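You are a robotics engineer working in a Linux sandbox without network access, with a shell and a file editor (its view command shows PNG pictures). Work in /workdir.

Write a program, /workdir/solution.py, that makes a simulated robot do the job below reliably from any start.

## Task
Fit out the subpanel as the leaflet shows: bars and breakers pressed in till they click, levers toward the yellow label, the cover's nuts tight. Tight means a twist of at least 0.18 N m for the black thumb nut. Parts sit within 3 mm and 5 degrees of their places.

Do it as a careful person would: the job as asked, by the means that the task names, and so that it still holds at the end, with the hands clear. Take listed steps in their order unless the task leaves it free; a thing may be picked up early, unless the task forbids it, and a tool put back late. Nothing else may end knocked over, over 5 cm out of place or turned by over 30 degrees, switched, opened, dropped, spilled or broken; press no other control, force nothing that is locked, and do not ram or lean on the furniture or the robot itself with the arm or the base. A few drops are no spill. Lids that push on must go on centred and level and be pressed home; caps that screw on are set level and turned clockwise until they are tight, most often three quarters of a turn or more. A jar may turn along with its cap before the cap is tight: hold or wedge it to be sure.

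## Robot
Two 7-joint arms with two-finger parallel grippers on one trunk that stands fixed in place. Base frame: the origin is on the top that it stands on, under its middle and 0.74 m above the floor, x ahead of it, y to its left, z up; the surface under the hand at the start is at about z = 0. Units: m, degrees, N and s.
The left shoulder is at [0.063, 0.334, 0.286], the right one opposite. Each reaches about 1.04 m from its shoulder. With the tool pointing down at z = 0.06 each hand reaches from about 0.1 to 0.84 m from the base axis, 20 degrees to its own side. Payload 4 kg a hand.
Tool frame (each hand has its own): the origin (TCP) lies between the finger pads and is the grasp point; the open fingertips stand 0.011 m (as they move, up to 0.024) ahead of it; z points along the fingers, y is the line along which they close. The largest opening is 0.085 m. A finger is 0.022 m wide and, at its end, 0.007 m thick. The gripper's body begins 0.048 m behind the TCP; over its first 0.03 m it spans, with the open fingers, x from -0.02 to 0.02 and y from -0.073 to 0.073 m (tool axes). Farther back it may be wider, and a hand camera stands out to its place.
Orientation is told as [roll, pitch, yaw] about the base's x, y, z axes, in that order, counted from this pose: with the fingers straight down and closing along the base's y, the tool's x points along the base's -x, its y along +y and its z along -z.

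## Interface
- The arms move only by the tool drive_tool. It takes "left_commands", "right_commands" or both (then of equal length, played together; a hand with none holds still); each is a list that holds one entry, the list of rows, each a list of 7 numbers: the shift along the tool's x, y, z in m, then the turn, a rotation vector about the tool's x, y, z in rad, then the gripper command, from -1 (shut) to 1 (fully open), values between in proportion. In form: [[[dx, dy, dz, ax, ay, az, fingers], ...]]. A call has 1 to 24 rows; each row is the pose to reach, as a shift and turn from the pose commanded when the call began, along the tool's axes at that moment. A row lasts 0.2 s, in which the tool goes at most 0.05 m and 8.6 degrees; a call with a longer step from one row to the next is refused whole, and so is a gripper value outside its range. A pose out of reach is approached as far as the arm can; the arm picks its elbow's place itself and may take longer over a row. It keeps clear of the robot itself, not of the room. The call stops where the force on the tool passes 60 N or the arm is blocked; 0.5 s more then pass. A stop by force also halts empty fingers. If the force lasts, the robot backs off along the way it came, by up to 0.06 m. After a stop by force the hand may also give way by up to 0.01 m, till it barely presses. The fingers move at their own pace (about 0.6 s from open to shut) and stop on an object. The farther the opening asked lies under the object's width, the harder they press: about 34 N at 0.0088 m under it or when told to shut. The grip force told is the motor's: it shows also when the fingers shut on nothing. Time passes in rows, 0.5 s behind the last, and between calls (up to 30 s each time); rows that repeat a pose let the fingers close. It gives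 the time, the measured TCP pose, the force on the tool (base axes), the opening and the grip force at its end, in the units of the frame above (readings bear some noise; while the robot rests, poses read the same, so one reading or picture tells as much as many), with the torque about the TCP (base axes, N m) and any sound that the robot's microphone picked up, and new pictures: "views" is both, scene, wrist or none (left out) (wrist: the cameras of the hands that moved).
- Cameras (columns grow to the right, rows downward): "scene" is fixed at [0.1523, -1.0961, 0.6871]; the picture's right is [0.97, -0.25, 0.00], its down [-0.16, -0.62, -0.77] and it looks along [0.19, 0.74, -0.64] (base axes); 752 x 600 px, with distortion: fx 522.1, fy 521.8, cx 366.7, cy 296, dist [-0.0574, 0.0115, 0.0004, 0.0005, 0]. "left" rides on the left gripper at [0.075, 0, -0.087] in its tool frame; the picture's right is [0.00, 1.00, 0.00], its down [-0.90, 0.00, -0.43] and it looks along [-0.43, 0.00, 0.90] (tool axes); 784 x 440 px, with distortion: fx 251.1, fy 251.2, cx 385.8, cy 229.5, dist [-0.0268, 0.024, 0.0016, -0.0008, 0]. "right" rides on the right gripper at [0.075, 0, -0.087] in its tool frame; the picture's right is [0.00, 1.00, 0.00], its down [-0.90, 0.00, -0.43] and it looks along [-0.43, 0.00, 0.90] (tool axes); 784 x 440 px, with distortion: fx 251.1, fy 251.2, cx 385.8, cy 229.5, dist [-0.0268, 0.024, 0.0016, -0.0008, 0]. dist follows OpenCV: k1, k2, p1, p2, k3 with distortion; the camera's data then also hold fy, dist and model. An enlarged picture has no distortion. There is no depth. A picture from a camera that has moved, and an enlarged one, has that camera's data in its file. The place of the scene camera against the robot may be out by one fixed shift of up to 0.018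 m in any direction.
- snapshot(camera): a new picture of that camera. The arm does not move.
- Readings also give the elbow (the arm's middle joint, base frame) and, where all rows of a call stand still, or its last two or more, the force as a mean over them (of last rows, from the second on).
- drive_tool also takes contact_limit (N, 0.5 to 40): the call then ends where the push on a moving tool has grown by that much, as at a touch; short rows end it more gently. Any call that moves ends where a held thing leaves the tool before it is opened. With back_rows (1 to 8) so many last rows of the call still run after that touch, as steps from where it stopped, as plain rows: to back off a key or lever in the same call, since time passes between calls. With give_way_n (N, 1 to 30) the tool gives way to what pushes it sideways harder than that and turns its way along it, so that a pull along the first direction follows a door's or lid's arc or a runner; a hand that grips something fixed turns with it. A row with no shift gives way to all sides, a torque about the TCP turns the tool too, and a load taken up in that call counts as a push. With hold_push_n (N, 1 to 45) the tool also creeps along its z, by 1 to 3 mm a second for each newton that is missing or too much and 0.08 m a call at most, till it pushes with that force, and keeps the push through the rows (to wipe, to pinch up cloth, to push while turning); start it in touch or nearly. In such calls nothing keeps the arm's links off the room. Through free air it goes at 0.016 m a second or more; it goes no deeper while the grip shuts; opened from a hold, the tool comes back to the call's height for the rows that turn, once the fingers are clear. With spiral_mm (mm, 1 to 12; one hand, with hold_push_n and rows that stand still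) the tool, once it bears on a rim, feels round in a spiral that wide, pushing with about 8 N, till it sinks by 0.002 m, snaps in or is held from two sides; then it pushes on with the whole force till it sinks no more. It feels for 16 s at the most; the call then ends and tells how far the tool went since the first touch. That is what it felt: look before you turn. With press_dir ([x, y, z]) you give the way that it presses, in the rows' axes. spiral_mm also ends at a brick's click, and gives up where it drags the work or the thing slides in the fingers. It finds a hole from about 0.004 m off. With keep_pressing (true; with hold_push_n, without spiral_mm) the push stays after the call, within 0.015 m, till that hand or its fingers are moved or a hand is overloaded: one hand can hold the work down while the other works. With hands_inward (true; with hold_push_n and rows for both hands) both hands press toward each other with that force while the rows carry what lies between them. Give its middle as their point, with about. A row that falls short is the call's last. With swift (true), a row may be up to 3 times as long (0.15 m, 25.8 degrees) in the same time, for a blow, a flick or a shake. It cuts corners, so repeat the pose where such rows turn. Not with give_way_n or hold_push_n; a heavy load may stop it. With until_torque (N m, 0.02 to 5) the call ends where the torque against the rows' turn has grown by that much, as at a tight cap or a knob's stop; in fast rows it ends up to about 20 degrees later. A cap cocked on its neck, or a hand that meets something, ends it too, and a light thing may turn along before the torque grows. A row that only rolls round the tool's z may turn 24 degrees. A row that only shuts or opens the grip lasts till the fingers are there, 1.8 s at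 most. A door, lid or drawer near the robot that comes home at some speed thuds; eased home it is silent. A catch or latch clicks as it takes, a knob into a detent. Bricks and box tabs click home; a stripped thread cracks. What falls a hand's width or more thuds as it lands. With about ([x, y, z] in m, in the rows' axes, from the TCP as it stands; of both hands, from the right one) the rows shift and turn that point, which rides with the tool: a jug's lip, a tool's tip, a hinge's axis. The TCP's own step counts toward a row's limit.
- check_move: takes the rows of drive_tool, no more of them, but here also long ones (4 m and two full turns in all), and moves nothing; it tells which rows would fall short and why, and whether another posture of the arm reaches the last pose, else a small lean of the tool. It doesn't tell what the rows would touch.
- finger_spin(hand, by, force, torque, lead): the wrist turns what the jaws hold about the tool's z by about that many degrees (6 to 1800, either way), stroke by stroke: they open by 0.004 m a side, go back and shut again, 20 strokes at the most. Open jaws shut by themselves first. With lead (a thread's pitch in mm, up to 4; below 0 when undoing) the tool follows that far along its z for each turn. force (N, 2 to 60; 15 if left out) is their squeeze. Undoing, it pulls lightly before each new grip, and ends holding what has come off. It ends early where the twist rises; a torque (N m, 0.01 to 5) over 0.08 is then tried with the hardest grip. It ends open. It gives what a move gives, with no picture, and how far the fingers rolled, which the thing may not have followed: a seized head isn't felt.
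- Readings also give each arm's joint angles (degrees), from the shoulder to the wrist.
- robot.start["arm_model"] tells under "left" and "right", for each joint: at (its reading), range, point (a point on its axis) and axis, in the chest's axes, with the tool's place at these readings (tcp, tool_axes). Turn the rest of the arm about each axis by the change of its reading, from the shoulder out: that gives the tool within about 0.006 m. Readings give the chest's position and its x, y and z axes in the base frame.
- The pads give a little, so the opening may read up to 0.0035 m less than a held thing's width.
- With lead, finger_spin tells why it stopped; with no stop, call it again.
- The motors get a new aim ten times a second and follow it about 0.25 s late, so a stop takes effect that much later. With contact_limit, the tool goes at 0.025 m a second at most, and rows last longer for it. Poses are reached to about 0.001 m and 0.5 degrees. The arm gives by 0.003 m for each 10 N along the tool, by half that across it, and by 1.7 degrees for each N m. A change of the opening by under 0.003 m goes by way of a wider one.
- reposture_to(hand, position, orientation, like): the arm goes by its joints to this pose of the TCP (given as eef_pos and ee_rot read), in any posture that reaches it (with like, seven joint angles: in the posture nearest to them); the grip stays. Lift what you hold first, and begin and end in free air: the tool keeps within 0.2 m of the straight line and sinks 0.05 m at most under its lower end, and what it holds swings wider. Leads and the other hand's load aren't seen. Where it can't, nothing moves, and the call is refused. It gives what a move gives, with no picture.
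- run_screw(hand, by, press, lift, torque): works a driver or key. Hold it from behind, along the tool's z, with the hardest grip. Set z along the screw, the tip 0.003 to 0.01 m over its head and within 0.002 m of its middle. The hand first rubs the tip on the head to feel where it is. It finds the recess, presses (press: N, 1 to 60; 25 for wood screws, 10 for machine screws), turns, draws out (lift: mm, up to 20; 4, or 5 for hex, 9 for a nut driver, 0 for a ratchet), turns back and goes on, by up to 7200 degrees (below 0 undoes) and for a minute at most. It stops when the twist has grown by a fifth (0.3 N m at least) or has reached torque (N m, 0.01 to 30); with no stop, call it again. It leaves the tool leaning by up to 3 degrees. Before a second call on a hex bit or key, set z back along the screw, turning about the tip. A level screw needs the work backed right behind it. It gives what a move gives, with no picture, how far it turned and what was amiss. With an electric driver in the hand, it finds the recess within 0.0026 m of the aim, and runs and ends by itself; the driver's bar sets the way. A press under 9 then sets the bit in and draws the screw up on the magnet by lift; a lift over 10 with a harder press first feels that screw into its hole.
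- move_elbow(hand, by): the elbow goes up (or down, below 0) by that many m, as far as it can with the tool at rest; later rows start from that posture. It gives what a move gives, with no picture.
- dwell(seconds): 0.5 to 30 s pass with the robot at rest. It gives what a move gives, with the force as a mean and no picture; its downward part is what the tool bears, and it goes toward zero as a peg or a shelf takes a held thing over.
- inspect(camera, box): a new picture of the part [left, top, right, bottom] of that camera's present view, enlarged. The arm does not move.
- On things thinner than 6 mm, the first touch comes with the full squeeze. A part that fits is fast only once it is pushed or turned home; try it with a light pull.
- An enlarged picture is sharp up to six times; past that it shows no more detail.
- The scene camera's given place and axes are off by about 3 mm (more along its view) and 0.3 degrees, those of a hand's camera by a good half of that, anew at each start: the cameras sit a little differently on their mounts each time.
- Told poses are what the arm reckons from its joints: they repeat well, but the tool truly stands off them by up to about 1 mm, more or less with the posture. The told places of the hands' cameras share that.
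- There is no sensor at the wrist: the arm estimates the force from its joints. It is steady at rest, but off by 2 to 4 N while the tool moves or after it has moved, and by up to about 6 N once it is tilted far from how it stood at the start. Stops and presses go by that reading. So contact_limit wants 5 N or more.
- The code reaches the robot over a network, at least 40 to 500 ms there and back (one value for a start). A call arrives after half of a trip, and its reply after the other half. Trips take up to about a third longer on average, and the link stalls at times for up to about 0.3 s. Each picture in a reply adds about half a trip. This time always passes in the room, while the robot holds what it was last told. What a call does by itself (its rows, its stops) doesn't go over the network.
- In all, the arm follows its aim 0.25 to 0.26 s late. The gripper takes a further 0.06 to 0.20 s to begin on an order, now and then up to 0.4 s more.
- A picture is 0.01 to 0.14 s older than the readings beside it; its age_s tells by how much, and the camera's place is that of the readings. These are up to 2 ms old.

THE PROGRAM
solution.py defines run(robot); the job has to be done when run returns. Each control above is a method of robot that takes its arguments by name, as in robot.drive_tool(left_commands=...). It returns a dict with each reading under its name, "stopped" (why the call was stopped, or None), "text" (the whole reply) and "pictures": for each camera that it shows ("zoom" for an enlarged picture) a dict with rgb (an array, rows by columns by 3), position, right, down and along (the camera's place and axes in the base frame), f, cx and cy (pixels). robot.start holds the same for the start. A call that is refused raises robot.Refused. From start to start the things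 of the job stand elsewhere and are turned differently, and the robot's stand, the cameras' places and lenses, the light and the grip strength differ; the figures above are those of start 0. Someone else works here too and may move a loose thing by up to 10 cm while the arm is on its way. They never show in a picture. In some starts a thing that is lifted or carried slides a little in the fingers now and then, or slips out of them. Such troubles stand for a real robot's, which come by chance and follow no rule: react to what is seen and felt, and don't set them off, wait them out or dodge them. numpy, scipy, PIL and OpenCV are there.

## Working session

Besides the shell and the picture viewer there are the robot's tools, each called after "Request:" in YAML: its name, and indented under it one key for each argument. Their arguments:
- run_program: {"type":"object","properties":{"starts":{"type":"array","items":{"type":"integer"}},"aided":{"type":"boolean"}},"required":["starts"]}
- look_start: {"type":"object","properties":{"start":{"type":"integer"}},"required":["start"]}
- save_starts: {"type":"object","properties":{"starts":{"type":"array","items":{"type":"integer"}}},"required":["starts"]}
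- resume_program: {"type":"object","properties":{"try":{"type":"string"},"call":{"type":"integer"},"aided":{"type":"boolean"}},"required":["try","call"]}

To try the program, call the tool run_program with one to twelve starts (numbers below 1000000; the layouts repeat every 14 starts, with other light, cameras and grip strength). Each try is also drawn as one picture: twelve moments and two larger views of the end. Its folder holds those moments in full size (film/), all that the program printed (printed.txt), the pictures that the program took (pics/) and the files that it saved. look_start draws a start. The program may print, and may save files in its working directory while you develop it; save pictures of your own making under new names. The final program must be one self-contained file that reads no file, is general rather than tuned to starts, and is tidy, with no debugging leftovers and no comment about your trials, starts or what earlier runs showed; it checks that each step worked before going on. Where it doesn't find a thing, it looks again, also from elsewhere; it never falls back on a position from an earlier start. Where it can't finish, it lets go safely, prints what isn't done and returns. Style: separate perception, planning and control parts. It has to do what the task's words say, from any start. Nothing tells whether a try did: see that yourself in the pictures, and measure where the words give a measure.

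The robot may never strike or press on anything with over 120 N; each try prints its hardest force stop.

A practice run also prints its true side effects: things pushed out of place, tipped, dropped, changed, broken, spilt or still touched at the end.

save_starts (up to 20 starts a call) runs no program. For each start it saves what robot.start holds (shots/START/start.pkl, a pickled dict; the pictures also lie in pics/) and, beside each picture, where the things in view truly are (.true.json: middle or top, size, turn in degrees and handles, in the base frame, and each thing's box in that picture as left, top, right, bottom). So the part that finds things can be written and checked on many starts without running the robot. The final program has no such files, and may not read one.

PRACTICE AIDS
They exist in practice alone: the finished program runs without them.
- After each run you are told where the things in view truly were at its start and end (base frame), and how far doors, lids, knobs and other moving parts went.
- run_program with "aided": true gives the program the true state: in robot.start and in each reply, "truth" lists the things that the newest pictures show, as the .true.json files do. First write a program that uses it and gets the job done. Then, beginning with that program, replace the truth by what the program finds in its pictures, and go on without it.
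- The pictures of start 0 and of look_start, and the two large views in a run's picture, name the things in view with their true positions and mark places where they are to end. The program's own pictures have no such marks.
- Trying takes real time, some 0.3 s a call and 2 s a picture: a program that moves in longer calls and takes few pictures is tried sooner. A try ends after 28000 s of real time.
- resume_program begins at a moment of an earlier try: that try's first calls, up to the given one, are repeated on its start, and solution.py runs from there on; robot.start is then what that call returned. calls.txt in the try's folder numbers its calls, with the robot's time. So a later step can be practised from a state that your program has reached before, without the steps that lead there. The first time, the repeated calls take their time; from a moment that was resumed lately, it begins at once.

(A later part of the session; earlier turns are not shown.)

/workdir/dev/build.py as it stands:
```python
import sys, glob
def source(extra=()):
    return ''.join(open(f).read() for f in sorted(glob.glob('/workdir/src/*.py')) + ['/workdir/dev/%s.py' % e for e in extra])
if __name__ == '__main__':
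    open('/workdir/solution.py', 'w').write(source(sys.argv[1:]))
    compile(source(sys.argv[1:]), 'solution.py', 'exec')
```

```bash
cd /workdir; cat src/45_plan.py
```

```text
# ======================================================================================================================
# Planning: room, routes and grips
# ======================================================================================================================

TRAVEL_HEIGHT = 0.13
# How much wider than a part the fingers open to take it (the first that there is room for), and to let it go.
SLACKS, RELEASE = (12 * MM, 8 * MM, 5 * MM), 8 * MM
LEEWAY = 6 * MM
# How far a loose part may stand from where it was seen in the survey.
LOOSE_DOUBT = 3 * MM
FITTING_LEANS = (0, 7.5, 15, 22.5)
# The mast's pole between the arms, as balls.
POLE = (np.linspace((0, 0, 0.1), (-0.12, 0, 0.8), 30), np.full(30, 0.024))

# A part's pose in the tool's frame, its width between the pads, the tool's lean, and whether the hold serves for fitting.
Hold = collections.namedtuple('Hold', 'pose width cost lean fits')
# The posture from which a hand can come straight down to a pose with its fingers so far open, and a cost for tightness.
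Access = collections.namedtuple('Access', 'joints opening cost')
# One trip of a part: to a `seat` in the housing's frame, or else to a `place` on the table.
Transfer = collections.namedtuple('Transfer', 'cost arm part hold seat place')
Pick = collections.namedtuple('Pick', 'cost arm hold joints')
WayIn = collections.namedtuple('WayIn', 'arm hold seat access')
# Strokes that turn a nut clockwise by `arc` degrees from the yaw `first` in its seat; `joints` is the posture above that.
Strokes = collections.namedtuple('Strokes', 'cost arm hold first arc joints')
View = collections.namedtuple('View', 'arm joints yaw offset')


def cheapest(options):
    return min(options, key=lambda option: option.cost, default=None)


def travel(postures):
    """About how many seconds the arm needs to pass through the postures."""
    return sum(0.8 + math.degrees(np.abs(b - a).max()) / 20 for a, b in itertools.pairwise(postures))


def yaw_gap(a, b):
    return abs((a - b + 180) % 360 - 180)


def hold_for(grip, lean, less=0.0):
    """The hold with the tool leaning about the line along which the fingers close, and drawn back by `less`."""
    tool = frame(grip.centre) @ grip.facing @ turn('y', lean) @ frame(axes=TOOL_DOWN)
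    return Hold(inverse(tool @ shift(z=grip.bite - less - fingertip(grip.width))), grip.width, abs(lean) / 5 + less / MM, abs(lean), False)


@functools.cache
def holds_of(kind):
    """All the ways to hold a part, the plainest first."""
    holds = []
    for (number, grip), lean in itertools.product(enumerate(kind.grips + kind.spare_grips), np.arange(-135, 136, 7.5)):
        spare, corner = number >= len(kind.grips), 9 * MM * np.abs([math.sin(math.radians(lean)), math.cos(math.radians(lean))]).min()
        fits = not spare and abs(lean) in FITTING_LEANS
        for less in np.arange(0, min(grip.bite + corner, 10 * MM) + 0.01 * MM, 2.5 * MM):
            hold = hold_for(grip, lean, less)
            points = hand_points(inverse(hold.pose), grip.width + 4 * MM)
            if kind.shape.gap(points[np.linalg.norm(points - kind.shape.middle, axis=1) < kind.shape.radius + 0.02]).min() > 0.9 * MM:
                holds += [hold._replace(pose=turn('z', flip) @ hold.pose, cost=hold.cost + spare, fits=fits) for flip in (0, 180)]
                fits = False
    return sorted(holds, key=lambda hold: hold.cost)


def from_above(pose, hold):
    """Whether the hand comes from above, with its fingers side by side, to hold a part that is so posed."""
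    up = hold.pose[:3, :3] @ pose[2, :3]
    return up[2] < -0.56 and abs(up[1]) < 0.2


def ball_gap(points, centres, radii):
    """Each point's distance from the nearest ball."""
    return (cdist(points, centres) - radii).min(1)


@functools.cache
def gripper_points(opening_mm):
    """Points along the gripper's edges, and the corners of its fingertips."""
    sides = [side * (opening_mm / 2 + thickness) * MM for side in (-1, 1) for thickness in (0, 7)]
    return np.vstack([gripper_shape(opening_mm).points, *itertools.product((-11 * MM, 11 * MM), sides, [fingertip(opening_mm * MM)])])


def hand_points(tool, opening, load=None):
    """Points on the gripper, and on the load (a shape and its pose in the tool's frame)."""
    points = gripper_points(round(opening / MM))
    return carry(tool, points if load is None else np.vstack([points, carry(load[1], load[0].points)]))


def raised(tool, opening, load=None):
    """The pose straight above at which the hand and its load pass over everything."""
    return shift(z=max(0.0, TRAVEL_HEIGHT - hand_points(tool, opening, load)[:, 2].min())) @ tool


class Planner:
    """Finds postures, routes and grips that keep clear of the things and of the robot itself.

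    A margin is the room that is left beyond what is wanted; it is below zero where things come too close.
    """

    def __init__(self, table, arms):
        self.table, self.arms, self.failed_grasps = table, arms, []
        self.parking = {arm: arm.chain.solve(pointing_down(0.17, arm.outward * 0.67, 0.30, -60 * arm.outward)) for arm in arms}

    def other(self, arm):
        return self.arms[1 - self.arms.index(arm)]

    def gaps(self, points, without=(), floor=0.0):
        """Each point's distance from the floor's level and the things, as far as it is under 6 cm."""
        gaps = np.minimum(points[:, 2] - floor, 0.06)
        for thing in self.table.things(without):
            local = carry(inverse(thing.pose), points)
            near = (np.abs(local - thing.shape.middle) < thing.shape.size / 2 + 0.06).all(1)
            if near.any():
                gaps[near] = np.minimum(gaps[near], thing.shape.gap(local[near]) - (LOOSE_DOUBT if thing.kind else 0))
        return gaps

    def arm_margin(self, arm, joints, points, other_joints, without=()):
        """The margin of the links and the given points of the hand to the robot, and of the links to the things."""
        centres, radii, link = arm.chain.links(joints)
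        other = self.other(arm).chain
        hand = carry(other.forward(other_joints)[0], [(0, 0, -0.02), (0, 0, -0.09), (0.06, 0, -0.12)])
        balls = [np.concatenate(v) for v in zip(other.links(other_joints), (hand, np.full(3, 0.075)), POLE)]
        moving = link > 0
        return min(ball_gap(points[::3], *balls).min() - 0.015,
                   ball_gap(points[::3], centres[link < 2], radii[link < 2]).min() - 0.012,
                   (ball_gap(centres[moving], *balls) - radii[moving]).min() - 0.015,
                   (self.gaps(centres[moving], without) - radii[moving]).min() + 0.01)

    def travel_margin(self, arm, joints, opening, load=None, other_joints=None):
        """The margin of a posture that the arm passes through on its travels."""
        points = hand_points(arm.chain.forward(joints)[0], opening, load)
        return min(points[:, 2].min() - (TRAVEL_HEIGHT - 0.015), self.gaps(points[::3]).min() - 0.015,
                   self.arm_margin(arm, joints, points, self.other(arm).joints if other_joints is None else other_joints))

    def route(self, arm, goal, load=None):
        """Postures that lead from the present one to the goal, each within a short swing of the one before."""
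        def drawn_in(swing, roll, height):
            joints = arm.chain.solve(pointing_down(*arm.chain.foot + (0.33, 0), height, 0) @ turn('z', 180))
            return np.r_[arm.chain.swing(swing), joints[1:6], roll[6]]

        def margin(joints):
            return self.travel_margin(arm, joints, arm.width, load)

        def keeps(postures, least):
            return all(margin(a + share * (b - a)) > least for a, b in itertools.pairwise(postures)
                       for share in np.linspace(0, 1, 2 + int(np.abs(b - a).max() / 0.08))[1:])

        start, ways = arm.joints, [[]]
        for height in (0.25, 0.36):
            first, last = drawn_in(start, start, height), drawn_in(goal, goal, height)
            ways += [[(first + last) / 2], [first], [last], [first, last],
                     [first, drawn_in(start, goal, height), last], [first, drawn_in(goal, start, height), last]]
        backed = [self.backed_off(arm, joints) for joints in (start, goal)]
        ways += [[*before, *way, *after] for way in ways for before, after in (([backed[0]], []), ([], [backed[1]]), ([backed[0]], [backed[1]]))]
        ways.sort(key=lambda way: travel([start, *way, goal]))
        at_ends = min(0, margin(start), margin(goal))
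        for least, way in itertools.product((at_ends - 2 * MM, at_ends - 8 * MM), ways):
            if keeps([start, *way, goal], least):
                return [p for a, b in itertools.pairwise([start, *way, goal])
                        for p in np.linspace(a, b, 2 + int(abs(arm.chain.swing(b) - arm.chain.swing(a)) / 1.2))[1:]]
        raise Trouble(f'the {arm.side} arm has no free way')

    @staticmethod
    def backed_off(arm, joints):
        """A posture near this one with the hand higher and farther from the robot."""
        tool = arm.chain.forward(joints)[0]
        inward = unit(np.r_[arm.chain.foot - tool[:2, 3], 0]) * (np.linalg.norm(arm.chain.foot - tool[:2, 3]) > 0.5)
        posture = arm.chain.solve(frame((0.08, 0, 0.04) + 0.08 * inward) @ tool, joints)
        return joints if posture is None else posture

    def start_cost(self, arm, joints):
        """About how long it takes to clear the other arm away, calibrate this one and bring it into a posture."""
        other = self.other(arm)
        clearing = 0 if self.is_parked(other) else travel([other.joints, self.parking[other]]) + 5
        return clearing + 15 * (not arm.calibrated) + travel([arm.joints, joints])

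    def is_parked(self, arm):
        return distance(arm.pose, arm.chain.forward(self.parking[arm])[0]) < 0.02

    def views(self, arms, point, offsets, height):
        """Postures from which a hand's camera looks down on a point that lies one of the offsets ahead of it."""
        for arm, yaw, offset in itertools.product(arms, range(0, 360, 15), offsets):
            tool = standing(*point[:2], height, yaw) @ pointing_down(CAMERA_ON_TOOL[0, 3] - offset, 0, 0, 0)
            joints = arm.chain.solve(tool)
            if joints is not None and self.travel_margin(arm, joints, FULL_OPENING, None, self.parking[self.other(arm)]) > 0.01:
                yield View(arm, joints, yaw, offset)

    def search_view(self, point, earlier):
        """A view of the point, from another side than the earlier ones."""
        def cost(view):
            novelty = min([90, *(yaw_gap(view.yaw, v.yaw) for v in earlier)])
            return self.start_cost(view.arm, view.joints) + 100 * view.offset - novelty / 3
        return min(self.views(self.arms, point, (0.07, 0.17), 0.26), key=cost, default=None)

    def second_view(self, arm, point):
        """A view of the point with this hand, from another side than its present one."""
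        yaw = yaw_of(arm.pose @ frame(axes=TOOL_DOWN))
        views = (view for view in self.views([arm], point, (0.07,), 0.2) if yaw_gap(view.yaw, yaw) > 50)
        return min(views, key=lambda view: travel([arm.joints, view.joints]), default=None)

    def housing_views(self, arm):
        """Three views of the housing from far apart, if possible facing its long walls."""
        housing = self.table.housing.pose

        def merit(views):
            apart = min(yaw_gap(a.yaw, b.yaw) for a, b in itertools.combinations(views, 2))
            walls = sum(any(v.offset > 0.15 and yaw_gap(v.yaw, yaw_of(housing) + side) < 25 for v in views) for side in (90, -90))
            return min(apart, 80) + 40 * walls - travel([arm.joints, *(v.joints for v in views)])

        views = sorted(self.views([arm], housing[:3, 3], (0.1, 0.2), 0.24), key=lambda v: v.joints[6])
        triples = [*itertools.combinations(views, 3), *itertools.combinations(views[::-1], 3)]
        if not triples:
            raise Trouble(f'the {arm.side} hand cannot look at the housing')
        return max(triples, key=merit)

    def access(self, arm, pose, hold, part, slacks=(RELEASE,), leeway=0.0):
        """How the arm gets down to the part in this hold, were the part at this pose; None if it cannot.

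        With a leeway, a plan that was made before is kept although the margins have shrunk a little.
        """
        tool, load, without = pose @ inverse(hold.pose), (part.shape, hold.pose), [part]
        if (joints := arm.chain.solve(tool, leeway=leeway)) is None:
            return None
        floor = min(carry(pose, part.shape.points)[:, 2].min(), 4 * MM)

        def clearance(slack):
            points = hand_points(tool, min(hold.width + slack, FULL_OPENING))
            return min(self.gaps(points, without, floor).min(), slack / 2)

        slack = max(slacks, key=clearance)
        opening, gap = min(hold.width + slack, FULL_OPENING), clearance(slack)
        if gap < 1.2 * MM - leeway / 8:
            return None
        top, margin, at_limit, wrist_bend = raised(tool, opening, load), np.inf, np.inf, np.inf
        for share in (0, 0.5, 1):
            tool_there = blend(tool, top, share)
            if (joints := arm.chain.solve(tool_there, joints, leeway)) is None:
                return None
            points = hand_points(tool_there, opening, load)
            margin = min(margin, self.arm_margin(arm, joints, points, self.parking[self.other(arm)], without))
            at_limit = min(at_limit, np.degrees(np.minimum(joints - arm.chain.low, arm.chain.high - joints)).min())
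            wrist_bend = min(wrist_bend, abs(math.degrees(joints[5])))
            if margin < -leeway:
                return None
        cost = 2 * max(0, slacks[0] / 2 - gap) / MM + 0.5 * max(0, 14 - hand_points(tool, opening)[:, 2].min() / MM)
        cost += 0.5 * max(0, 10 - at_limit) + 0.6 * max(0, 35 - wrist_bend) + max(0, 12 - margin / MM)
        cost += 25 * sum(distance(tool, t) < 0.006 and angle_between(tool, t) < 20 for t in self.failed_grasps)
        return Access(joints, opening, cost)

    def ways_in(self, part, seat):
        """The ways to bring a part into the seat. The tool leans only as far as it must to have room."""
        ways, known = [], {}
        for lean in FITTING_LEANS:
            holds = [hold for hold in holds_of(part.kind) if hold.fits and hold.lean == lean]
            for arm, hold, degrees in itertools.product(self.arms, holds, part.kind.turns):
                turned = seat @ turn('z', degrees)
                key = arm, (np.round(turned @ inverse(hold.pose), 3) + 0.0).tobytes()
                if key not in known:
                    known[key] = self.access(arm, self.table.housing.pose @ turned, hold, part)
                if known[key]:
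                    ways.append(WayIn(arm, hold, turned, known[key]))
            if any(way.access.cost < 7 for way in ways):
                break
        return ways

    def fitting(self, part, pose, ways):
        """The best trip straight into the seat by one of these ways, for a part at this pose; or None."""
        transfers = []
        for _, group in itertools.groupby(ways if tilt_of(pose) < 15 else (), lambda way: (way.arm, id(way.hold))):
            group = list(group)
            if pick := self.access(group[0].arm, pose, group[0].hold, part, SLACKS):
                for arm, hold, seat, put in group:
                    cost = self.start_cost(arm, pick.joints) + travel([pick.joints, put.joints]) + pick.cost + 2 * put.cost
                    transfers.append(Transfer(cost + hold.cost, arm, part, hold, seat, None))
        return cheapest(transfers)

    def strokes(self, seat):
        """The best strokes for running a nut down at this seat, or None. The tool leans only where it has no room to roll."""
        nut, options = Thing(NUT.shape, self.table.housing.pose @ seat, NUT), []
        for size in FITTING_LEANS:
            for arm, lean in itertools.product(self.arms, {size, -size}):
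                hold = hold_for(NUT.grips[0], lean)
                free = [self.access(arm, nut.pose @ turn('z', -15 * i), hold, nut, SLACKS[:1]) for i in range(24)] * 2
                for first, count in itertools.product(range(24), range(4, 14)):
                    arc = free[first:first + count]
                    if all(arc) and np.abs(np.diff([access.joints for access in arc], axis=0)).max() < 1:
                        cost = self.start_cost(arm, arc[0].joints) + 4 * max(access.cost for access in arc) + 600 / (count - 1) + 5 * size
                        options.append(Strokes(cost, arm, hold, -15 * first, 15 * (count - 1), arc[0].joints))
            if options and cheapest(options).cost < 100:
                break
        return cheapest(options)

    def free_spots(self, part, seat):
        """Spots on the bare table, the handiest for this part and its seat first."""
        room = self.table.room[self.table.room[:, 2] > part.shape.size[:2].min() / 2 + 0.02]
        room = room[self.gaps(np.c_[room[:, :2], np.full(len(room), 0.07)], [part]) > 0.035]
        from_feet = cdist(room[:, :2], [arm.chain.foot for arm in self.arms]).min(1)
        goal = carry(self.table.housing.pose, seat[:3, 3])
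        cost = np.linalg.norm(room[:, :2] - goal[:2], axis=1) + 0.5 * np.linalg.norm(room[:, :2] - part.middle[:2], axis=1)
        cost += 5 * np.maximum(0, 0.25 - from_feet) - 4 * np.minimum(room[:, 2], 0.07)
        spots = []
        for spot in room[np.argsort(cost), :2]:
            if all(np.linalg.norm(spot - other) > 0.05 for other in spots):
                spots.append(spot)
        return spots[:25]

    def fits_on_table(self, part, pose):
        points = carry(pose, part.shape.points[::5])
        room = self.table.room[cdist(points[:, :2], self.table.room[:, :2]).argmin(1), 2]
        gaps = [shape.gap(carry(inverse(at), points)).min() for shape, at in self.table.bodies([part])]
        return room.min() > 0.014 and min(gaps) > 0.025

    def places(self, part, seat, rest):
        """Poses on the table in which the part can be laid, a list for each spot."""
        for spot in self.free_spots(part, seat):
            poses = [standing(*spot, 0, yaw) @ rest for yaw in range(0, 360, 30)]
            yield [pose for pose in poses if self.fits_on_table(part, pose)]

    def setting_down(self, part, picks, places, onward):
        """The best trip with one of the picks to one of the places. `onward` tells the cost of going on from a place."""
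        transfers = []
        for poses in places:
            puts = [Transfer(pick.cost + travel([pick.joints, put.joints]) + put.cost, pick.arm, part, pick.hold, None, pose)
                    for pose, pick in itertools.product(poses, picks)
                    if (put := self.access(pick.arm, pose, pick.hold, part))]
            options = {id(put.place): put for put in sorted(puts, key=lambda put: -put.cost)}
            for put in sorted(options.values(), key=lambda put: put.cost)[:6]:
                if following := onward(put.place):
                    transfers.append(put._replace(cost=put.cost + following.cost))
            if len(transfers) > 5:
                break
        return cheapest(transfers)

    def picks(self, part, pose, rest, count):
        """The best few ways to take up a part at this pose so that it can be laid down in the given rest."""
        picks = []
        for hold in holds_of(part.kind):
            if len(picks) >= count and 2 * hold.cost > sorted(pick.cost for pick in picks)[count - 1]:
                break
            laid = hand_points(rest @ inverse(hold.pose), hold.width + RELEASE) if from_above(pose, hold) and from_above(rest, hold) else None
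            for arm in self.arms if laid is not None and laid[:, 2].min() > 1.5 * MM else ():
                if access := self.access(arm, pose, hold, part, SLACKS):
                    cost = 2 * hold.cost + access.cost + 0.5 * self.start_cost(arm, access.joints)
                    picks.append(Pick(cost, arm, hold, access.joints))
        picks.sort(key=lambda pick: pick.cost)
        return picks[:count] + [pick for pick in picks[count:] if pick.arm is not picks[0].arm][:1]

    def relay(self, part, seat, ways):
        """A trip to a better place on the table, for a part that lies too near an arm's foot, too far off or tumbled."""
        def onward(rest, place):
            if tilt_of(rest) == 0:
                return self.fitting(part, place, ways)
            return cheapest(pick for better in part.kind.better_rests(rest) for pick in self.picks(part, place, better, 1))

        lying = part.kind.rest_of(part.pose)
        for rest in [*part.kind.better_rests(lying), lying]:
            picks = self.picks(part, part.pose, rest, 3)
            if picks and (transfer := self.setting_down(part, picks, self.places(part, seat, rest), functools.partial(onward, rest))):
                return transfer
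        return None

    def transfer(self, kind, seat):
        """The next trip that brings a part of this kind to the seat, or nearer to it."""
        parts = sorted((part for part in self.table.parts if part.kind is kind), key=lambda part: tilt_of(part.pose))
        ways = self.ways_in(parts[0], seat) if parts else []
        direct = cheapest(filter(None, (self.fitting(part, part.pose, ways) for part in parts)))
        return direct or next(filter(None, (self.relay(part, seat, ways) for part in parts if ways)), None)

    def laying_aside(self, arm, part, hold, seat):
        """Where an arm can lay down the part that it holds, or None."""
        pick = Pick(0, arm, hold, arm.joints)
        for rest in part.kind.rests:
            if from_above(rest, hold) and (transfer := self.setting_down(part, [pick], self.places(part, seat, rest), lambda _: pick)):
                return transfer.place
        return None
```

```bash
cd /workdir; cat src/70_job.py
```

```text
# ======================================================================================================================
# Control: the job
# ======================================================================================================================

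class Fitter:
    """Works through the leaflet's steps with one arm at a time, while the other waits out of the way."""

    ATTEMPTS, SEARCHES = 20, 3
    HOVER = 4 * MM
    TIGHTENING_TORQUE = 0.25
    # Where to try next, when a part does not go into its seat: x and y in millimetres, and degrees.
    FEELERS = [standing(x * MM, y * MM, 0, yaw) for x, y, yaw in (
        (0, 0, 0), (0, 0, 0), (0.9, 0, 0), (-0.9, 0, 0), (0, 0.9, 0), (0, -0.9, 0), (0, 0, 0.35), (0, 0, -0.35),
        (1.8, 0, 0), (-1.8, 0, 0), (0, 1.8, 0), (0, -1.8, 0))]

    def __init__(self, robot):
        self.link, self.table = Link(robot), Table()
        self.arms = [Arm(self.link, 'left'), Arm(self.link, 'right')]
        self.planner = Planner(self.table, self.arms)
        self.steps = list(STEPS)
        self.arm, self.held, self.hold, self.taken = self.arms[0], None, None, None
        self.last_seen, self.searches, self.label_known, self.placed = [], 0, False, None

    # Moving about

    @property
    def load(self):
        return self.held and (self.held.shape, self.hold.pose)

    def go(self, arm, joints):
        if np.abs(joints - arm.joints).max() < 0.02:
            return
        for posture in self.planner.route(arm, joints, self.load):
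            arrived = arm.reposture(posture)
            self.check_grip()
            if not arrived:
                raise Trouble(f'the {arm.side} arm was stopped: {arm.stopped}')

    def take_over(self, arm):
        """Clear the other arm away, so that this one can work."""
        other = self.planner.other(arm)
        if not self.planner.is_parked(other):
            self.go(other, self.planner.parking[other])
        self.arm = arm

    def prepare(self, arm):
        self.take_over(arm)
        if not arm.calibrated:
            self.study_housing()

    def rise(self):
        top = raised(self.arm.aim, self.arm.width, self.load)
        if distance(top, self.arm.aim) > 3 * MM:
            self.arm.move(top, step=0.02, rest=1)
        self.check_grip()

    def go_and_open(self, arm, joints):
        self.go(arm, joints)
        arm.set_fingers(FULL_OPENING)

    # Finding the things

    def missing(self):
        needed = collections.Counter(kind for kind, _ in self.steps)
        return list((needed - collections.Counter(part.kind for part in self.table.parts)).elements())

    def survey(self):
        """Look over the whole table with both hands, until the housing is found."""
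        outer_first = sorted(self.arms, key=lambda arm: -abs(arm.pose[1, 3]))
        for x, aside in ((0.33, 0.0), (0.3, -0.08), (0.36, 0.06)):
            def station(arm, y):
                return arm.chain.solve(pointing_down(x, arm.outward * (y + aside), 0.34, -90 * arm.outward))

            for arm in outer_first[::-1]:
                self.go(arm, station(arm, 0.6))
            pictures = []
            for self.arm in outer_first:
                for y in (0.6, 0.35, 0.09):
                    self.go_and_open(self.arm, station(self.arm, y))
                    pictures.append(self.arm.look_around(0.65))
                if self.arm is outer_first[0]:
                    self.go(self.arm, self.planner.parking[self.arm])
            housing = find_housing(pictures)
            if housing.score > 0.45:
                self.table.housing, self.table.span = Thing(HOUSING, housing.pose), find_span(pictures)
                leaflet = find_leaflet(pictures, [(HOUSING, housing.pose)])
                if leaflet.score > 0.3:
                    self.table.leaflet = Thing(LEAFLET, leaflet.pose)
                self.take_stock(pictures)
                self.table.room = find_room(pictures, self.table)
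                return
        raise Trouble('the housing was not found')

    def forget(self, part):
        self.last_seen.insert(0, part.middle)
        self.table.parts.remove(part)

    def take_stock(self, pictures):
        """Drop the parts that are no longer where they were, and find those that are missing."""
        for part in list(self.table.parts):
            others = self.table.bodies([part])
            views = [p for p in pictures if in_plain_view(p, part.middle, others) and unit(p.eye - part.middle)[2] > 0.8]
            if views and part.kind is not COVER and max(seen_again(p, part, others).score for p in views) < 0.35:
                self.forget(part)
        self.table.parts += find_parts(pictures, self.missing(), self.table)

    def search(self, kind):
        """Look for a missing part where something was last seen, from several sides, and then all over the table."""
        start = self.last_seen[0] if self.last_seen else self.arm.pose[:3, 3]
        grid = [np.array([x, y, 0]) for x in (0.2, 0.42) for y in np.linspace(self.table.span[0] + 0.13, self.table.span[1] - 0.13, 6)]
        places = [*(self.last_seen[:2] * 3), *sorted(grid, key=lambda place: np.linalg.norm(place - start))]
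        views = []
        for place in places:
            if kind not in self.missing():
                break
            if view := self.planner.search_view(place, views[-2:]):
                views.append(view)
                self.take_over(view.arm)
                self.go_and_open(view.arm, view.joints)
                self.take_stock([view.arm.look_around(0.7)])
        if not self.missing():
            self.last_seen.clear()

    def study_housing(self):
        """From three sides: find the camera's true place on the working hand, and the wall that bears the label."""
        arm, housing = self.arm, self.table.housing
        pictures = []
        for view in self.planner.housing_views(arm):
            self.go_and_open(arm, view.joints)
            pictures.append(arm.look(housing.corners))
        fit = calibrate(pictures, housing, self.table.bodies([housing]))
        if fit.score < 0.6:
            arm.camera_fix[:] = 0
            self.find_housing_again(pictures)
            raise Trouble('the housing is not where it was')
        housing.pose = fit.pose
        if not self.label_known:
            evidence = label_evidence(pictures, housing.pose)
            if abs(evidence) < 0.2:
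                raise Trouble('the yellow label was not seen')
            housing.pose, self.label_known = housing.pose @ turn('z', 0 if evidence > 0 else 180), True
        arm.calibrated = True

    def find_housing_again(self, pictures):
        housing = self.table.housing
        fit = find_housing(pictures, housing.shape)
        if fit.score > 0.5:
            housing.pose = fit.pose @ turn('z', 0 if yaw_gap(yaw_of(fit.pose), yaw_of(housing.pose)) < 90 else 180)

    # Taking a part

    def check_grip(self):
        if self.held and self.arm.width < self.hold.width - 5 * MM:
            self.last_seen.insert(0, (self.arm.pose @ self.hold.pose)[:3, 3])
            self.held = None
            raise Trouble('it slipped out of the fingers')

    def watch(self, part, refit):
        """Take a picture of a loose part and bring its pose up to date. Returns the picture, or None if the part has been moved."""
        picture, expected = self.arm.look(part.corners, 0.012), part.pose
        found = refit(picture, part, self.table.bodies([part]))
        if found.score < LEAST_SCORE:
            self.forget(part)
            self.rise()
            self.arm.set_fingers(FULL_OPENING)
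            self.take_stock([self.arm.look_around(0.85)])
            raise Trouble('it is not where it was')
        part.pose = part.kind.nearest_alike(found.pose, expected)
        return picture if distance(part.pose, expected) < STAYING else None

    def pick(self, part, hold):
        arm = self.arm

        def access(greatest_change):
            found = self.planner.access(arm, part.pose, hold, part, SLACKS, LEEWAY)
            if not found or np.abs(found.joints - arm.joints).max() > greatest_change:
                raise Trouble('it lies otherwise than it seemed')
            return found

        self.go_and_open(arm, access(np.inf).joints)
        picture = self.watch(part, refit_resting) or self.watch(part, refit_resting)
        if not picture:
            raise Trouble('it has been moved')
        grasp, opening = part.pose @ inverse(hold.pose), access(0.6).opening
        arm.opening = opening
        self.planner.failed_grasps.append(grasp)
        arm.move(raised(grasp, opening, (part.shape, hold.pose)), step=0.02, rest=1)
        if not arm.move(shift(z=0.03) @ grasp, step=5 * MM, rest=1, contact_limit=8):
            raise Trouble('the hand met something on its way down')
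        if not self.watch(part, functools.partial(refit_closer, picture)):
            raise Trouble('it has been moved')
        grasp = part.pose @ inverse(hold.pose)
        arm.settle(shift(z=0.03) @ grasp)
        if not arm.move(grasp, step=3 * MM, rest=1, contact_limit=7) and arm.pose[2, 3] > grasp[2, 3] + 2.5 * MM:
            raise Trouble('the fingers met something')
        in_hand = inverse(arm.pose) @ part.pose
        arm.set_fingers(0)
        if abs(arm.width - hold.width) > 3.5 * MM:
            arm.set_fingers(opening)
            self.rise()
            self.forget(part)
            raise Trouble('the fingers did not close on it as they should')
        self.planner.failed_grasps.pop()
        self.table.parts.remove(part)
        self.taken = frame((in_hand[0, 3], hold.pose[1, 3], in_hand[2, 3]), hold.pose[:3, :3])
        self.held, self.hold = part, hold._replace(pose=self.taken)
        self.rise()

    # Putting it down

    def tool_for(self, pose):
        return pose @ inverse(self.hold.pose)

    def carry_over(self, pose):
        access = self.planner.access(self.arm, pose, self.hold, self.held, leeway=LEEWAY)
        if not access:
            raise Trouble('the hand cannot get down with it there')
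        self.go(self.arm, access.joints)
        self.arm.follow([self.arm.aim])

    def let_go(self):
        part, part.pose = self.held, self.arm.pose @ self.hold.pose
        self.held = None
        self.arm.set_fingers(self.hold.width + RELEASE)
        return part

    def set_down(self, place):
        self.carry_over(place)
        held = self.arm.pose @ self.hold.pose
        picture = self.arm.look(carry(held, self.held.shape.corners), 0.015)
        fit = refit_held(picture, self.held.shape, self.taken, self.hold.pose, self.table.bodies())
        if fit.score > 0.45 and self.planner.access(self.arm, place, self.hold._replace(pose=fit.pose), self.held, leeway=LEEWAY):
            self.hold = self.hold._replace(pose=fit.pose)
        self.arm.move(raised(self.tool_for(place), self.hold.width, self.load), step=0.02)
        if self.arm.move(shift(z=0.008) @ self.tool_for(place), step=5 * MM, contact_limit=7):
            self.arm.lower(0.016, 6)
        self.check_grip()
        if (self.arm.pose @ self.hold.pose)[2, 3] > place[2, 3] + 8 * MM:
            self.table.room[np.linalg.norm(self.table.room[:, :2] - place[:2, 3], axis=1) < 0.08, 2] = 0
            raise Trouble('something is in the way where it should be laid down')
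        part = self.let_go()
        part.pose = place
        self.table.parts.append(part)
        self.rise()

    def sight(self, seat):
        """See in one picture how the part sits in the fingers and where the housing stands."""
        housing, part = self.table.housing, self.held
        self.check_grip()
        point = carry(housing.pose, seat[:3, 3])
        around = point + 0.06 * np.array([(1, 0, 0), (-1, 0, 0), (0, 1, 0), (0, -1, 0)])
        picture = self.arm.look([*carry(self.arm.pose @ self.hold.pose, part.shape.corners), *around], 0.004)
        held = refit_held(picture, part.shape, self.taken, self.hold.pose, self.table.bodies())
        if held.score < 0.4:
            raise Trouble('it does not sit in the fingers as it should')
        self.hold = self.hold._replace(pose=held.pose)
        fit = refit_housing(picture, housing, [*self.table.bodies([housing]), (part.shape, picture.tool @ held.pose)], point)
        if fit.score < 0.45:
            self.arm.calibrated = False
            raise Trouble('the housing is not where it was')
        housing.pose = fit.pose

    def press(self, seat):
        """Push the part down into its seat. Returns whether it is home."""
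        kind = self.held.kind
        self.link.clicked = False
        for force in (8, 16, 24):
            def height():
                return (inverse(self.table.housing.pose @ seat) @ self.arm.pose @ self.hold.pose)[2, 3] - kind.thread

            self.arm.lower(max(height(), 0) + 0.004 + force * 0.4 * MM, force)
            self.check_grip()
            if self.link.clicked if kind.clicks else height() < 3.5 * MM and force > 8:
                return True
            if height() > 3.5 * MM and force > 8:
                break
        return False

    def install(self, seat):
        arm, housing, kind = self.arm, self.table.housing, self.held.kind

        def over_seat(offset):
            return self.tool_for(housing.pose @ shift(z=kind.lead_in + self.HOVER) @ offset)

        self.carry_over(housing.pose @ seat)
        self.sight(seat)
        if not self.planner.access(arm, housing.pose @ seat, self.hold, self.held, leeway=LEEWAY):
            raise Trouble('it has slid too far in the fingers')
        beside = over_seat(shift(x=kind.aside) @ seat)
        arm.settle(raised(beside, self.hold.width, self.load))
        arm.move(beside, step=5 * MM, rest=1, contact_limit=8)
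        for number, feeler in enumerate(self.FEELERS):
            if number < 2:
                self.sight(seat)
            arm.settle(over_seat(seat @ feeler))
            if self.press(seat):
                self.let_go()
                return
            arm.move(over_seat(seat @ feeler), step=0.01, rest=1)
        raise Trouble('it does not go into its seat')

    def look_at_seat(self, kind, seat):
        housing = self.table.housing
        corners = carry(housing.pose @ seat, kind.shape.corners)
        picture = self.arm.look(corners, 0.03)
        fit = refit_housing(picture, housing, [*self.table.bodies([housing]), (kind.shape, housing.pose @ seat)], corners.mean(0))
        housing.pose = fit.pose if fit.score > 0.45 else housing.pose
        return refit_seated(picture, kind, housing.pose @ seat, self.table.bodies())

    def seen_in_seat(self, kind, seat):
        """From above, with the hand clear: the pose, in its seat's frame, of the part that has been placed there."""
        self.rise()
        point = carry(self.table.housing.pose, seat[:3, 3])
        fit = self.look_at_seat(kind, seat)
        if fit.score < 0.3 and (view := self.planner.second_view(self.arm, point)):
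            self.go(self.arm, view.joints)
            fit = self.look_at_seat(kind, seat)
        if fit.score < 0.3:
            self.last_seen.insert(0, point)
            self.placed = None
            raise Trouble('it has not stayed in its seat')
        return inverse(self.table.housing.pose @ seat) @ fit.pose

    def run_down(self, seat, strokes, offset):
        """Turn a nut that stands so far from its seat, stroke by stroke, until it holds against the hardest grip."""
        arm, hold, height = self.arm, strokes.hold, max(0.0, offset[2])
        angles = strokes.first - np.linspace(0, strokes.arc, 1 + math.ceil(strokes.arc / (8 if hold.lean else 23)))

        def arc():
            return [self.table.housing.pose @ seat @ standing(*offset[:2], height, yaw) @ inverse(hold.pose) for yaw in angles]

        arm.opening = hold.width + SLACKS[0]
        arm.settle(raised(arc()[0], arm.opening))
        if not arm.move(arc()[0], step=5 * MM, rest=1, contact_limit=8):
            raise Trouble('the hand met something on its way down')
        sliding = 0
        for _ in range(math.ceil((height / THREAD_PITCH + 4) * 360 / strokes.arc)):
            stages = min(len(angles) - 1, 4) if height < 1.5 * MM else 1
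            sliding = sliding + 1 if arm.stroke(arc()[1:], hold.width - 9 * MM, stages) else 0
            height = max(0.0, height - strokes.arc / 360 * THREAD_PITCH)
            arm.opening = hold.width + RELEASE
            arm.follow([arm.aim, *arc()[::-1]])
            if sliding > 1:
                return
        raise Trouble('it does not tighten on its stud')

    def tighten(self, seat):
        """Run down the nut that has been set on its stud, try its twist where the hand stands upright, and see that it is down."""
        self.rise()
        strokes = self.planner.strokes(seat)
        if not strokes:
            raise Trouble('there is no room to turn it')
        self.prepare(strokes.arm)
        self.go(strokes.arm, strokes.joints)
        offset = self.seen_in_seat(NUT, seat)[:3, 3]
        self.go(strokes.arm, strokes.joints)
        self.run_down(seat, strokes, offset)
        if not strokes.hold.lean and not self.arm.meets_torque(self.TIGHTENING_TORQUE, min(strokes.arc, 60)):
            raise Trouble('it is not tight yet')
        if self.seen_in_seat(NUT, seat)[2, 3] > max(4.5 * MM, offset[2] - NUT.thread / 2):
            raise Trouble('it is not down yet')

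    # The steps

    def regain_order(self, seat):
        """After a setback: get the hand up, and lay down what it holds."""
        self.check_grip()
        self.rise()
        if self.held:
            place = self.planner.laying_aside(self.arm, self.held, self.hold, seat)
            self.set_down(self.held.pose if place is None else place)

    def fetch(self, kind, seat):
        """Bring a part one trip nearer to its seat, or into it."""
        if kind in self.missing() and self.searches < self.SEARCHES:
            self.search(kind)
            self.searches += kind in self.missing()
        transfer = self.planner.transfer(kind, seat)
        if transfer and not transfer.arm.calibrated:
            self.prepare(transfer.arm)
            transfer = self.planner.transfer(kind, seat)
        if not transfer:
            for part in [part for part in self.table.parts if part.kind is kind]:
                self.forget(part)
            raise Trouble('none is in sight and within reach')
        self.prepare(transfer.arm)
        self.pick(transfer.part, transfer.hold)
        if transfer.seat is None:
            self.set_down(transfer.place)
        else:
            self.install(transfer.seat)
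            self.placed = transfer.seat

    def advance(self, kind, seat):
        """Take a step as far as one trip goes. Returns whether the part is fitted now."""
        self.regain_order(seat)
        if self.placed is None:
            self.fetch(kind, seat)
        if self.placed is None:
            return False
        if kind.thread:
            self.tighten(seat)
        elif np.linalg.norm(self.seen_in_seat(kind, self.placed)[:3, 3]) > 3 * MM and not kind.clicks:
            raise Trouble('it is not home in its seat')
        self.placed = None
        return True

    def do_step(self):
        kind, offset = self.steps[0][0], np.array(self.steps[0][1]) * MM
        self.planner.failed_grasps.clear()
        self.searches = 0
        for _ in range(self.ATTEMPTS):
            try:
                if self.advance(kind, frame(offset)):
                    self.table.housing.shape = self.table.housing.shape.joined(kind.shape, offset)
                    self.steps.pop(0)
                    return
            except Trouble as trouble:
                print(f'{kind.name}: {trouble}')
        raise Trouble(f'the {kind.name} could not be fitted')

    def withdraw(self):
        """Lay down whatever is held, and take both hands clear."""
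        try:
            self.regain_order(np.eye(4))
        except Trouble:
            if self.held:
                self.arm.lower(TRAVEL_HEIGHT + 0.05, 6)
                self.let_go()
                self.rise()
        with contextlib.suppress(Trouble):
            self.take_over(self.planner.other(self.arm))


def run(robot):
    fitter = Fitter(robot)
    try:
        fitter.survey()
        while fitter.steps:
            fitter.do_step()
        print('The subpanel is fitted out.')
    except Trouble as trouble:
        print(f'Stopped, as {trouble}. Not done: {", ".join(kind.name for kind, _ in fitter.steps)}.')
    fitter.withdraw()
```

```bash
cd /workdir; python3 dev/build.py rec; cd dev; (OMP_NUM_THREADS=1 python3 -W ignore mock.py 0.1 1 4 2>&1 | grep -v "'seat'" | tail -30 > /tmp/m1.txt) & (OMP_NUM_THREADS=1 python3 -W ignore mock.py 0.1 7 2 2>&1 | grep -v "'seat'" | tail -30 > /tmp/m2.txt) ; wait; cat /tmp/m1.txt /tmp/m2.txt
```

```text
layout 1
   !! t=328 moved red breaker to [455.8 602.4 0.0 | 0.00 0.00 -119.24]
red breaker: it is not where it was
The subpanel is fitted out.
== layout 1 done 14 sim 942 calls 491 pics 86 real 129 ['moved red breaker to [455.8 602.4 0.0 | 0.00 0.00 -119.24]']
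layout 4
    96 white bar ('right', 'relay [509.0 -463.5 0.0 | 0.00 0.00 -30.00]', 'hold 6 cost 102') 4.0s
   120 white bar ('right', 'relay [509.0 -463.5 0.0 | 0.00 0.00 -30.00]', 'hold 6 cost 61') 3.2s
   !! t=143 slid [0.1 -0.0 2.4 | 0.00 -3.48 0.00]
   !! t=222 dropped green breaker from 0.145
      lies at [370.4 224.6 37.5 | -90.00 0.00 51.74]
green breaker: it slipped out of the fingers
   225 green breaker ('right', 'relay [320.0 -100.0 37.5 | -90.00 0.00 0.00]', 'hold 18 cost 67') 12.3s
   !! t=229 moved green breaker to [329.8 223.3 37.5 | -90.00 0.00 51.74]
   264 green breaker ('right', 'relay [374.0 -76.5 0.0 | 0.00 0.00 90.00]', 'hold 8 cost 43') 1.9s
   !! t=288 dropped green breaker from 0.132
      lies at [353.4 -64.4 24.9 | -170.51 90.00 0.00]
green breaker: it slipped out of the fingers
   292 green breaker ('right', 'relay [356.0 -22.5 0.0 | 0.00 0.00 150.00]', 'hold 10 cost 48') 3.0s
   !! t=455 slid [-0.4 0.0 -0.5 | 0.00 1.37 0.00]
   557 blue breaker ('left', 'relay [248.0 -67.5 0.0 | 0.00 0.00 -120.00]', 'hold 4 cost 23') 2.6s
   635 yellow breaker ('left', 'relay [122.0 -67.5 0.0 | 0.00 0.00 90.00]', 'hold 2 cost 26') 3.4s
   !! t=638 moved yellow breaker to [148.3 -33.9 0.0 | 0.00 0.00 25.38]
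yellow breaker: it lies otherwise than it seemed
   741 grommet ('right', 'relay [122.0 -67.5 0.0 | 0.00 0.00 120.00]', 'hold 2 cost 60') 2.5s
   !! t=769 dropped grommet from 0.132
      lies at [220.9 187.8 0.0 | 0.00 0.00 21.96]
grommet: it slipped out of the fingers
The subpanel is fitted out.
== layout 4 done 14 sim 1324 calls 657 pics 108 real 156 ['slid [0.1 -0.0 2.4 | 0.00 -3.48 0.00]', 'dropped green breaker from 0.145', 'moved green breaker to [329.8 223.3 37.5 | -90.00 0.00 51.74]', 'dropped green breaker from 0.132', 'slid [-0.4 0.0 -0.5 | 0.00 1.37 0.00]', 'moved yellow breaker to [148.3 -33.9 0.0 | 0.00 0.00 25.38]', 'dropped grommet from 0.132']
   100 green bar None 1.1s
green bar: none is in sight and within reach
   101 green bar None 1.3s
green bar: none is in sight and within reach
   102 green bar None 1.2s
green bar: none is in sight and within reach
   103 green bar None 1.2s
green bar: none is in sight and within reach
   104 green bar None 1.0s
green bar: none is in sight and within reach
   106 green bar None 1.0s
green bar: none is in sight and within reach
   107 green bar None 1.1s
green bar: none is in sight and within reach
   108 green bar None 1.1s
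green bar: none is in sight and within reach
   109 green bar None 1.1s
green bar: none is in sight and within reach
   110 green bar None 1.1s
green bar: none is in sight and within reach
   111 green bar None 1.1s
green bar: none is in sight and within reach
   112 green bar None 1.0s
green bar: none is in sight and within reach
   114 green bar None 1.0s
green bar: none is in sight and within reach
   115 green bar None 1.1s
green bar: none is in sight and within reach
Stopped, as the green bar could not be fitted. Not done: green bar, white bar, green breaker, red breaker, yellow breaker, blue breaker, red breaker, blue breaker, yellow breaker, grommet, grommet, cover, thumb nut, thumb nut.
== layout 2 done 0 sim 124 calls 86 pics 30 real 162 ['dropped green bar from 0.131']
```

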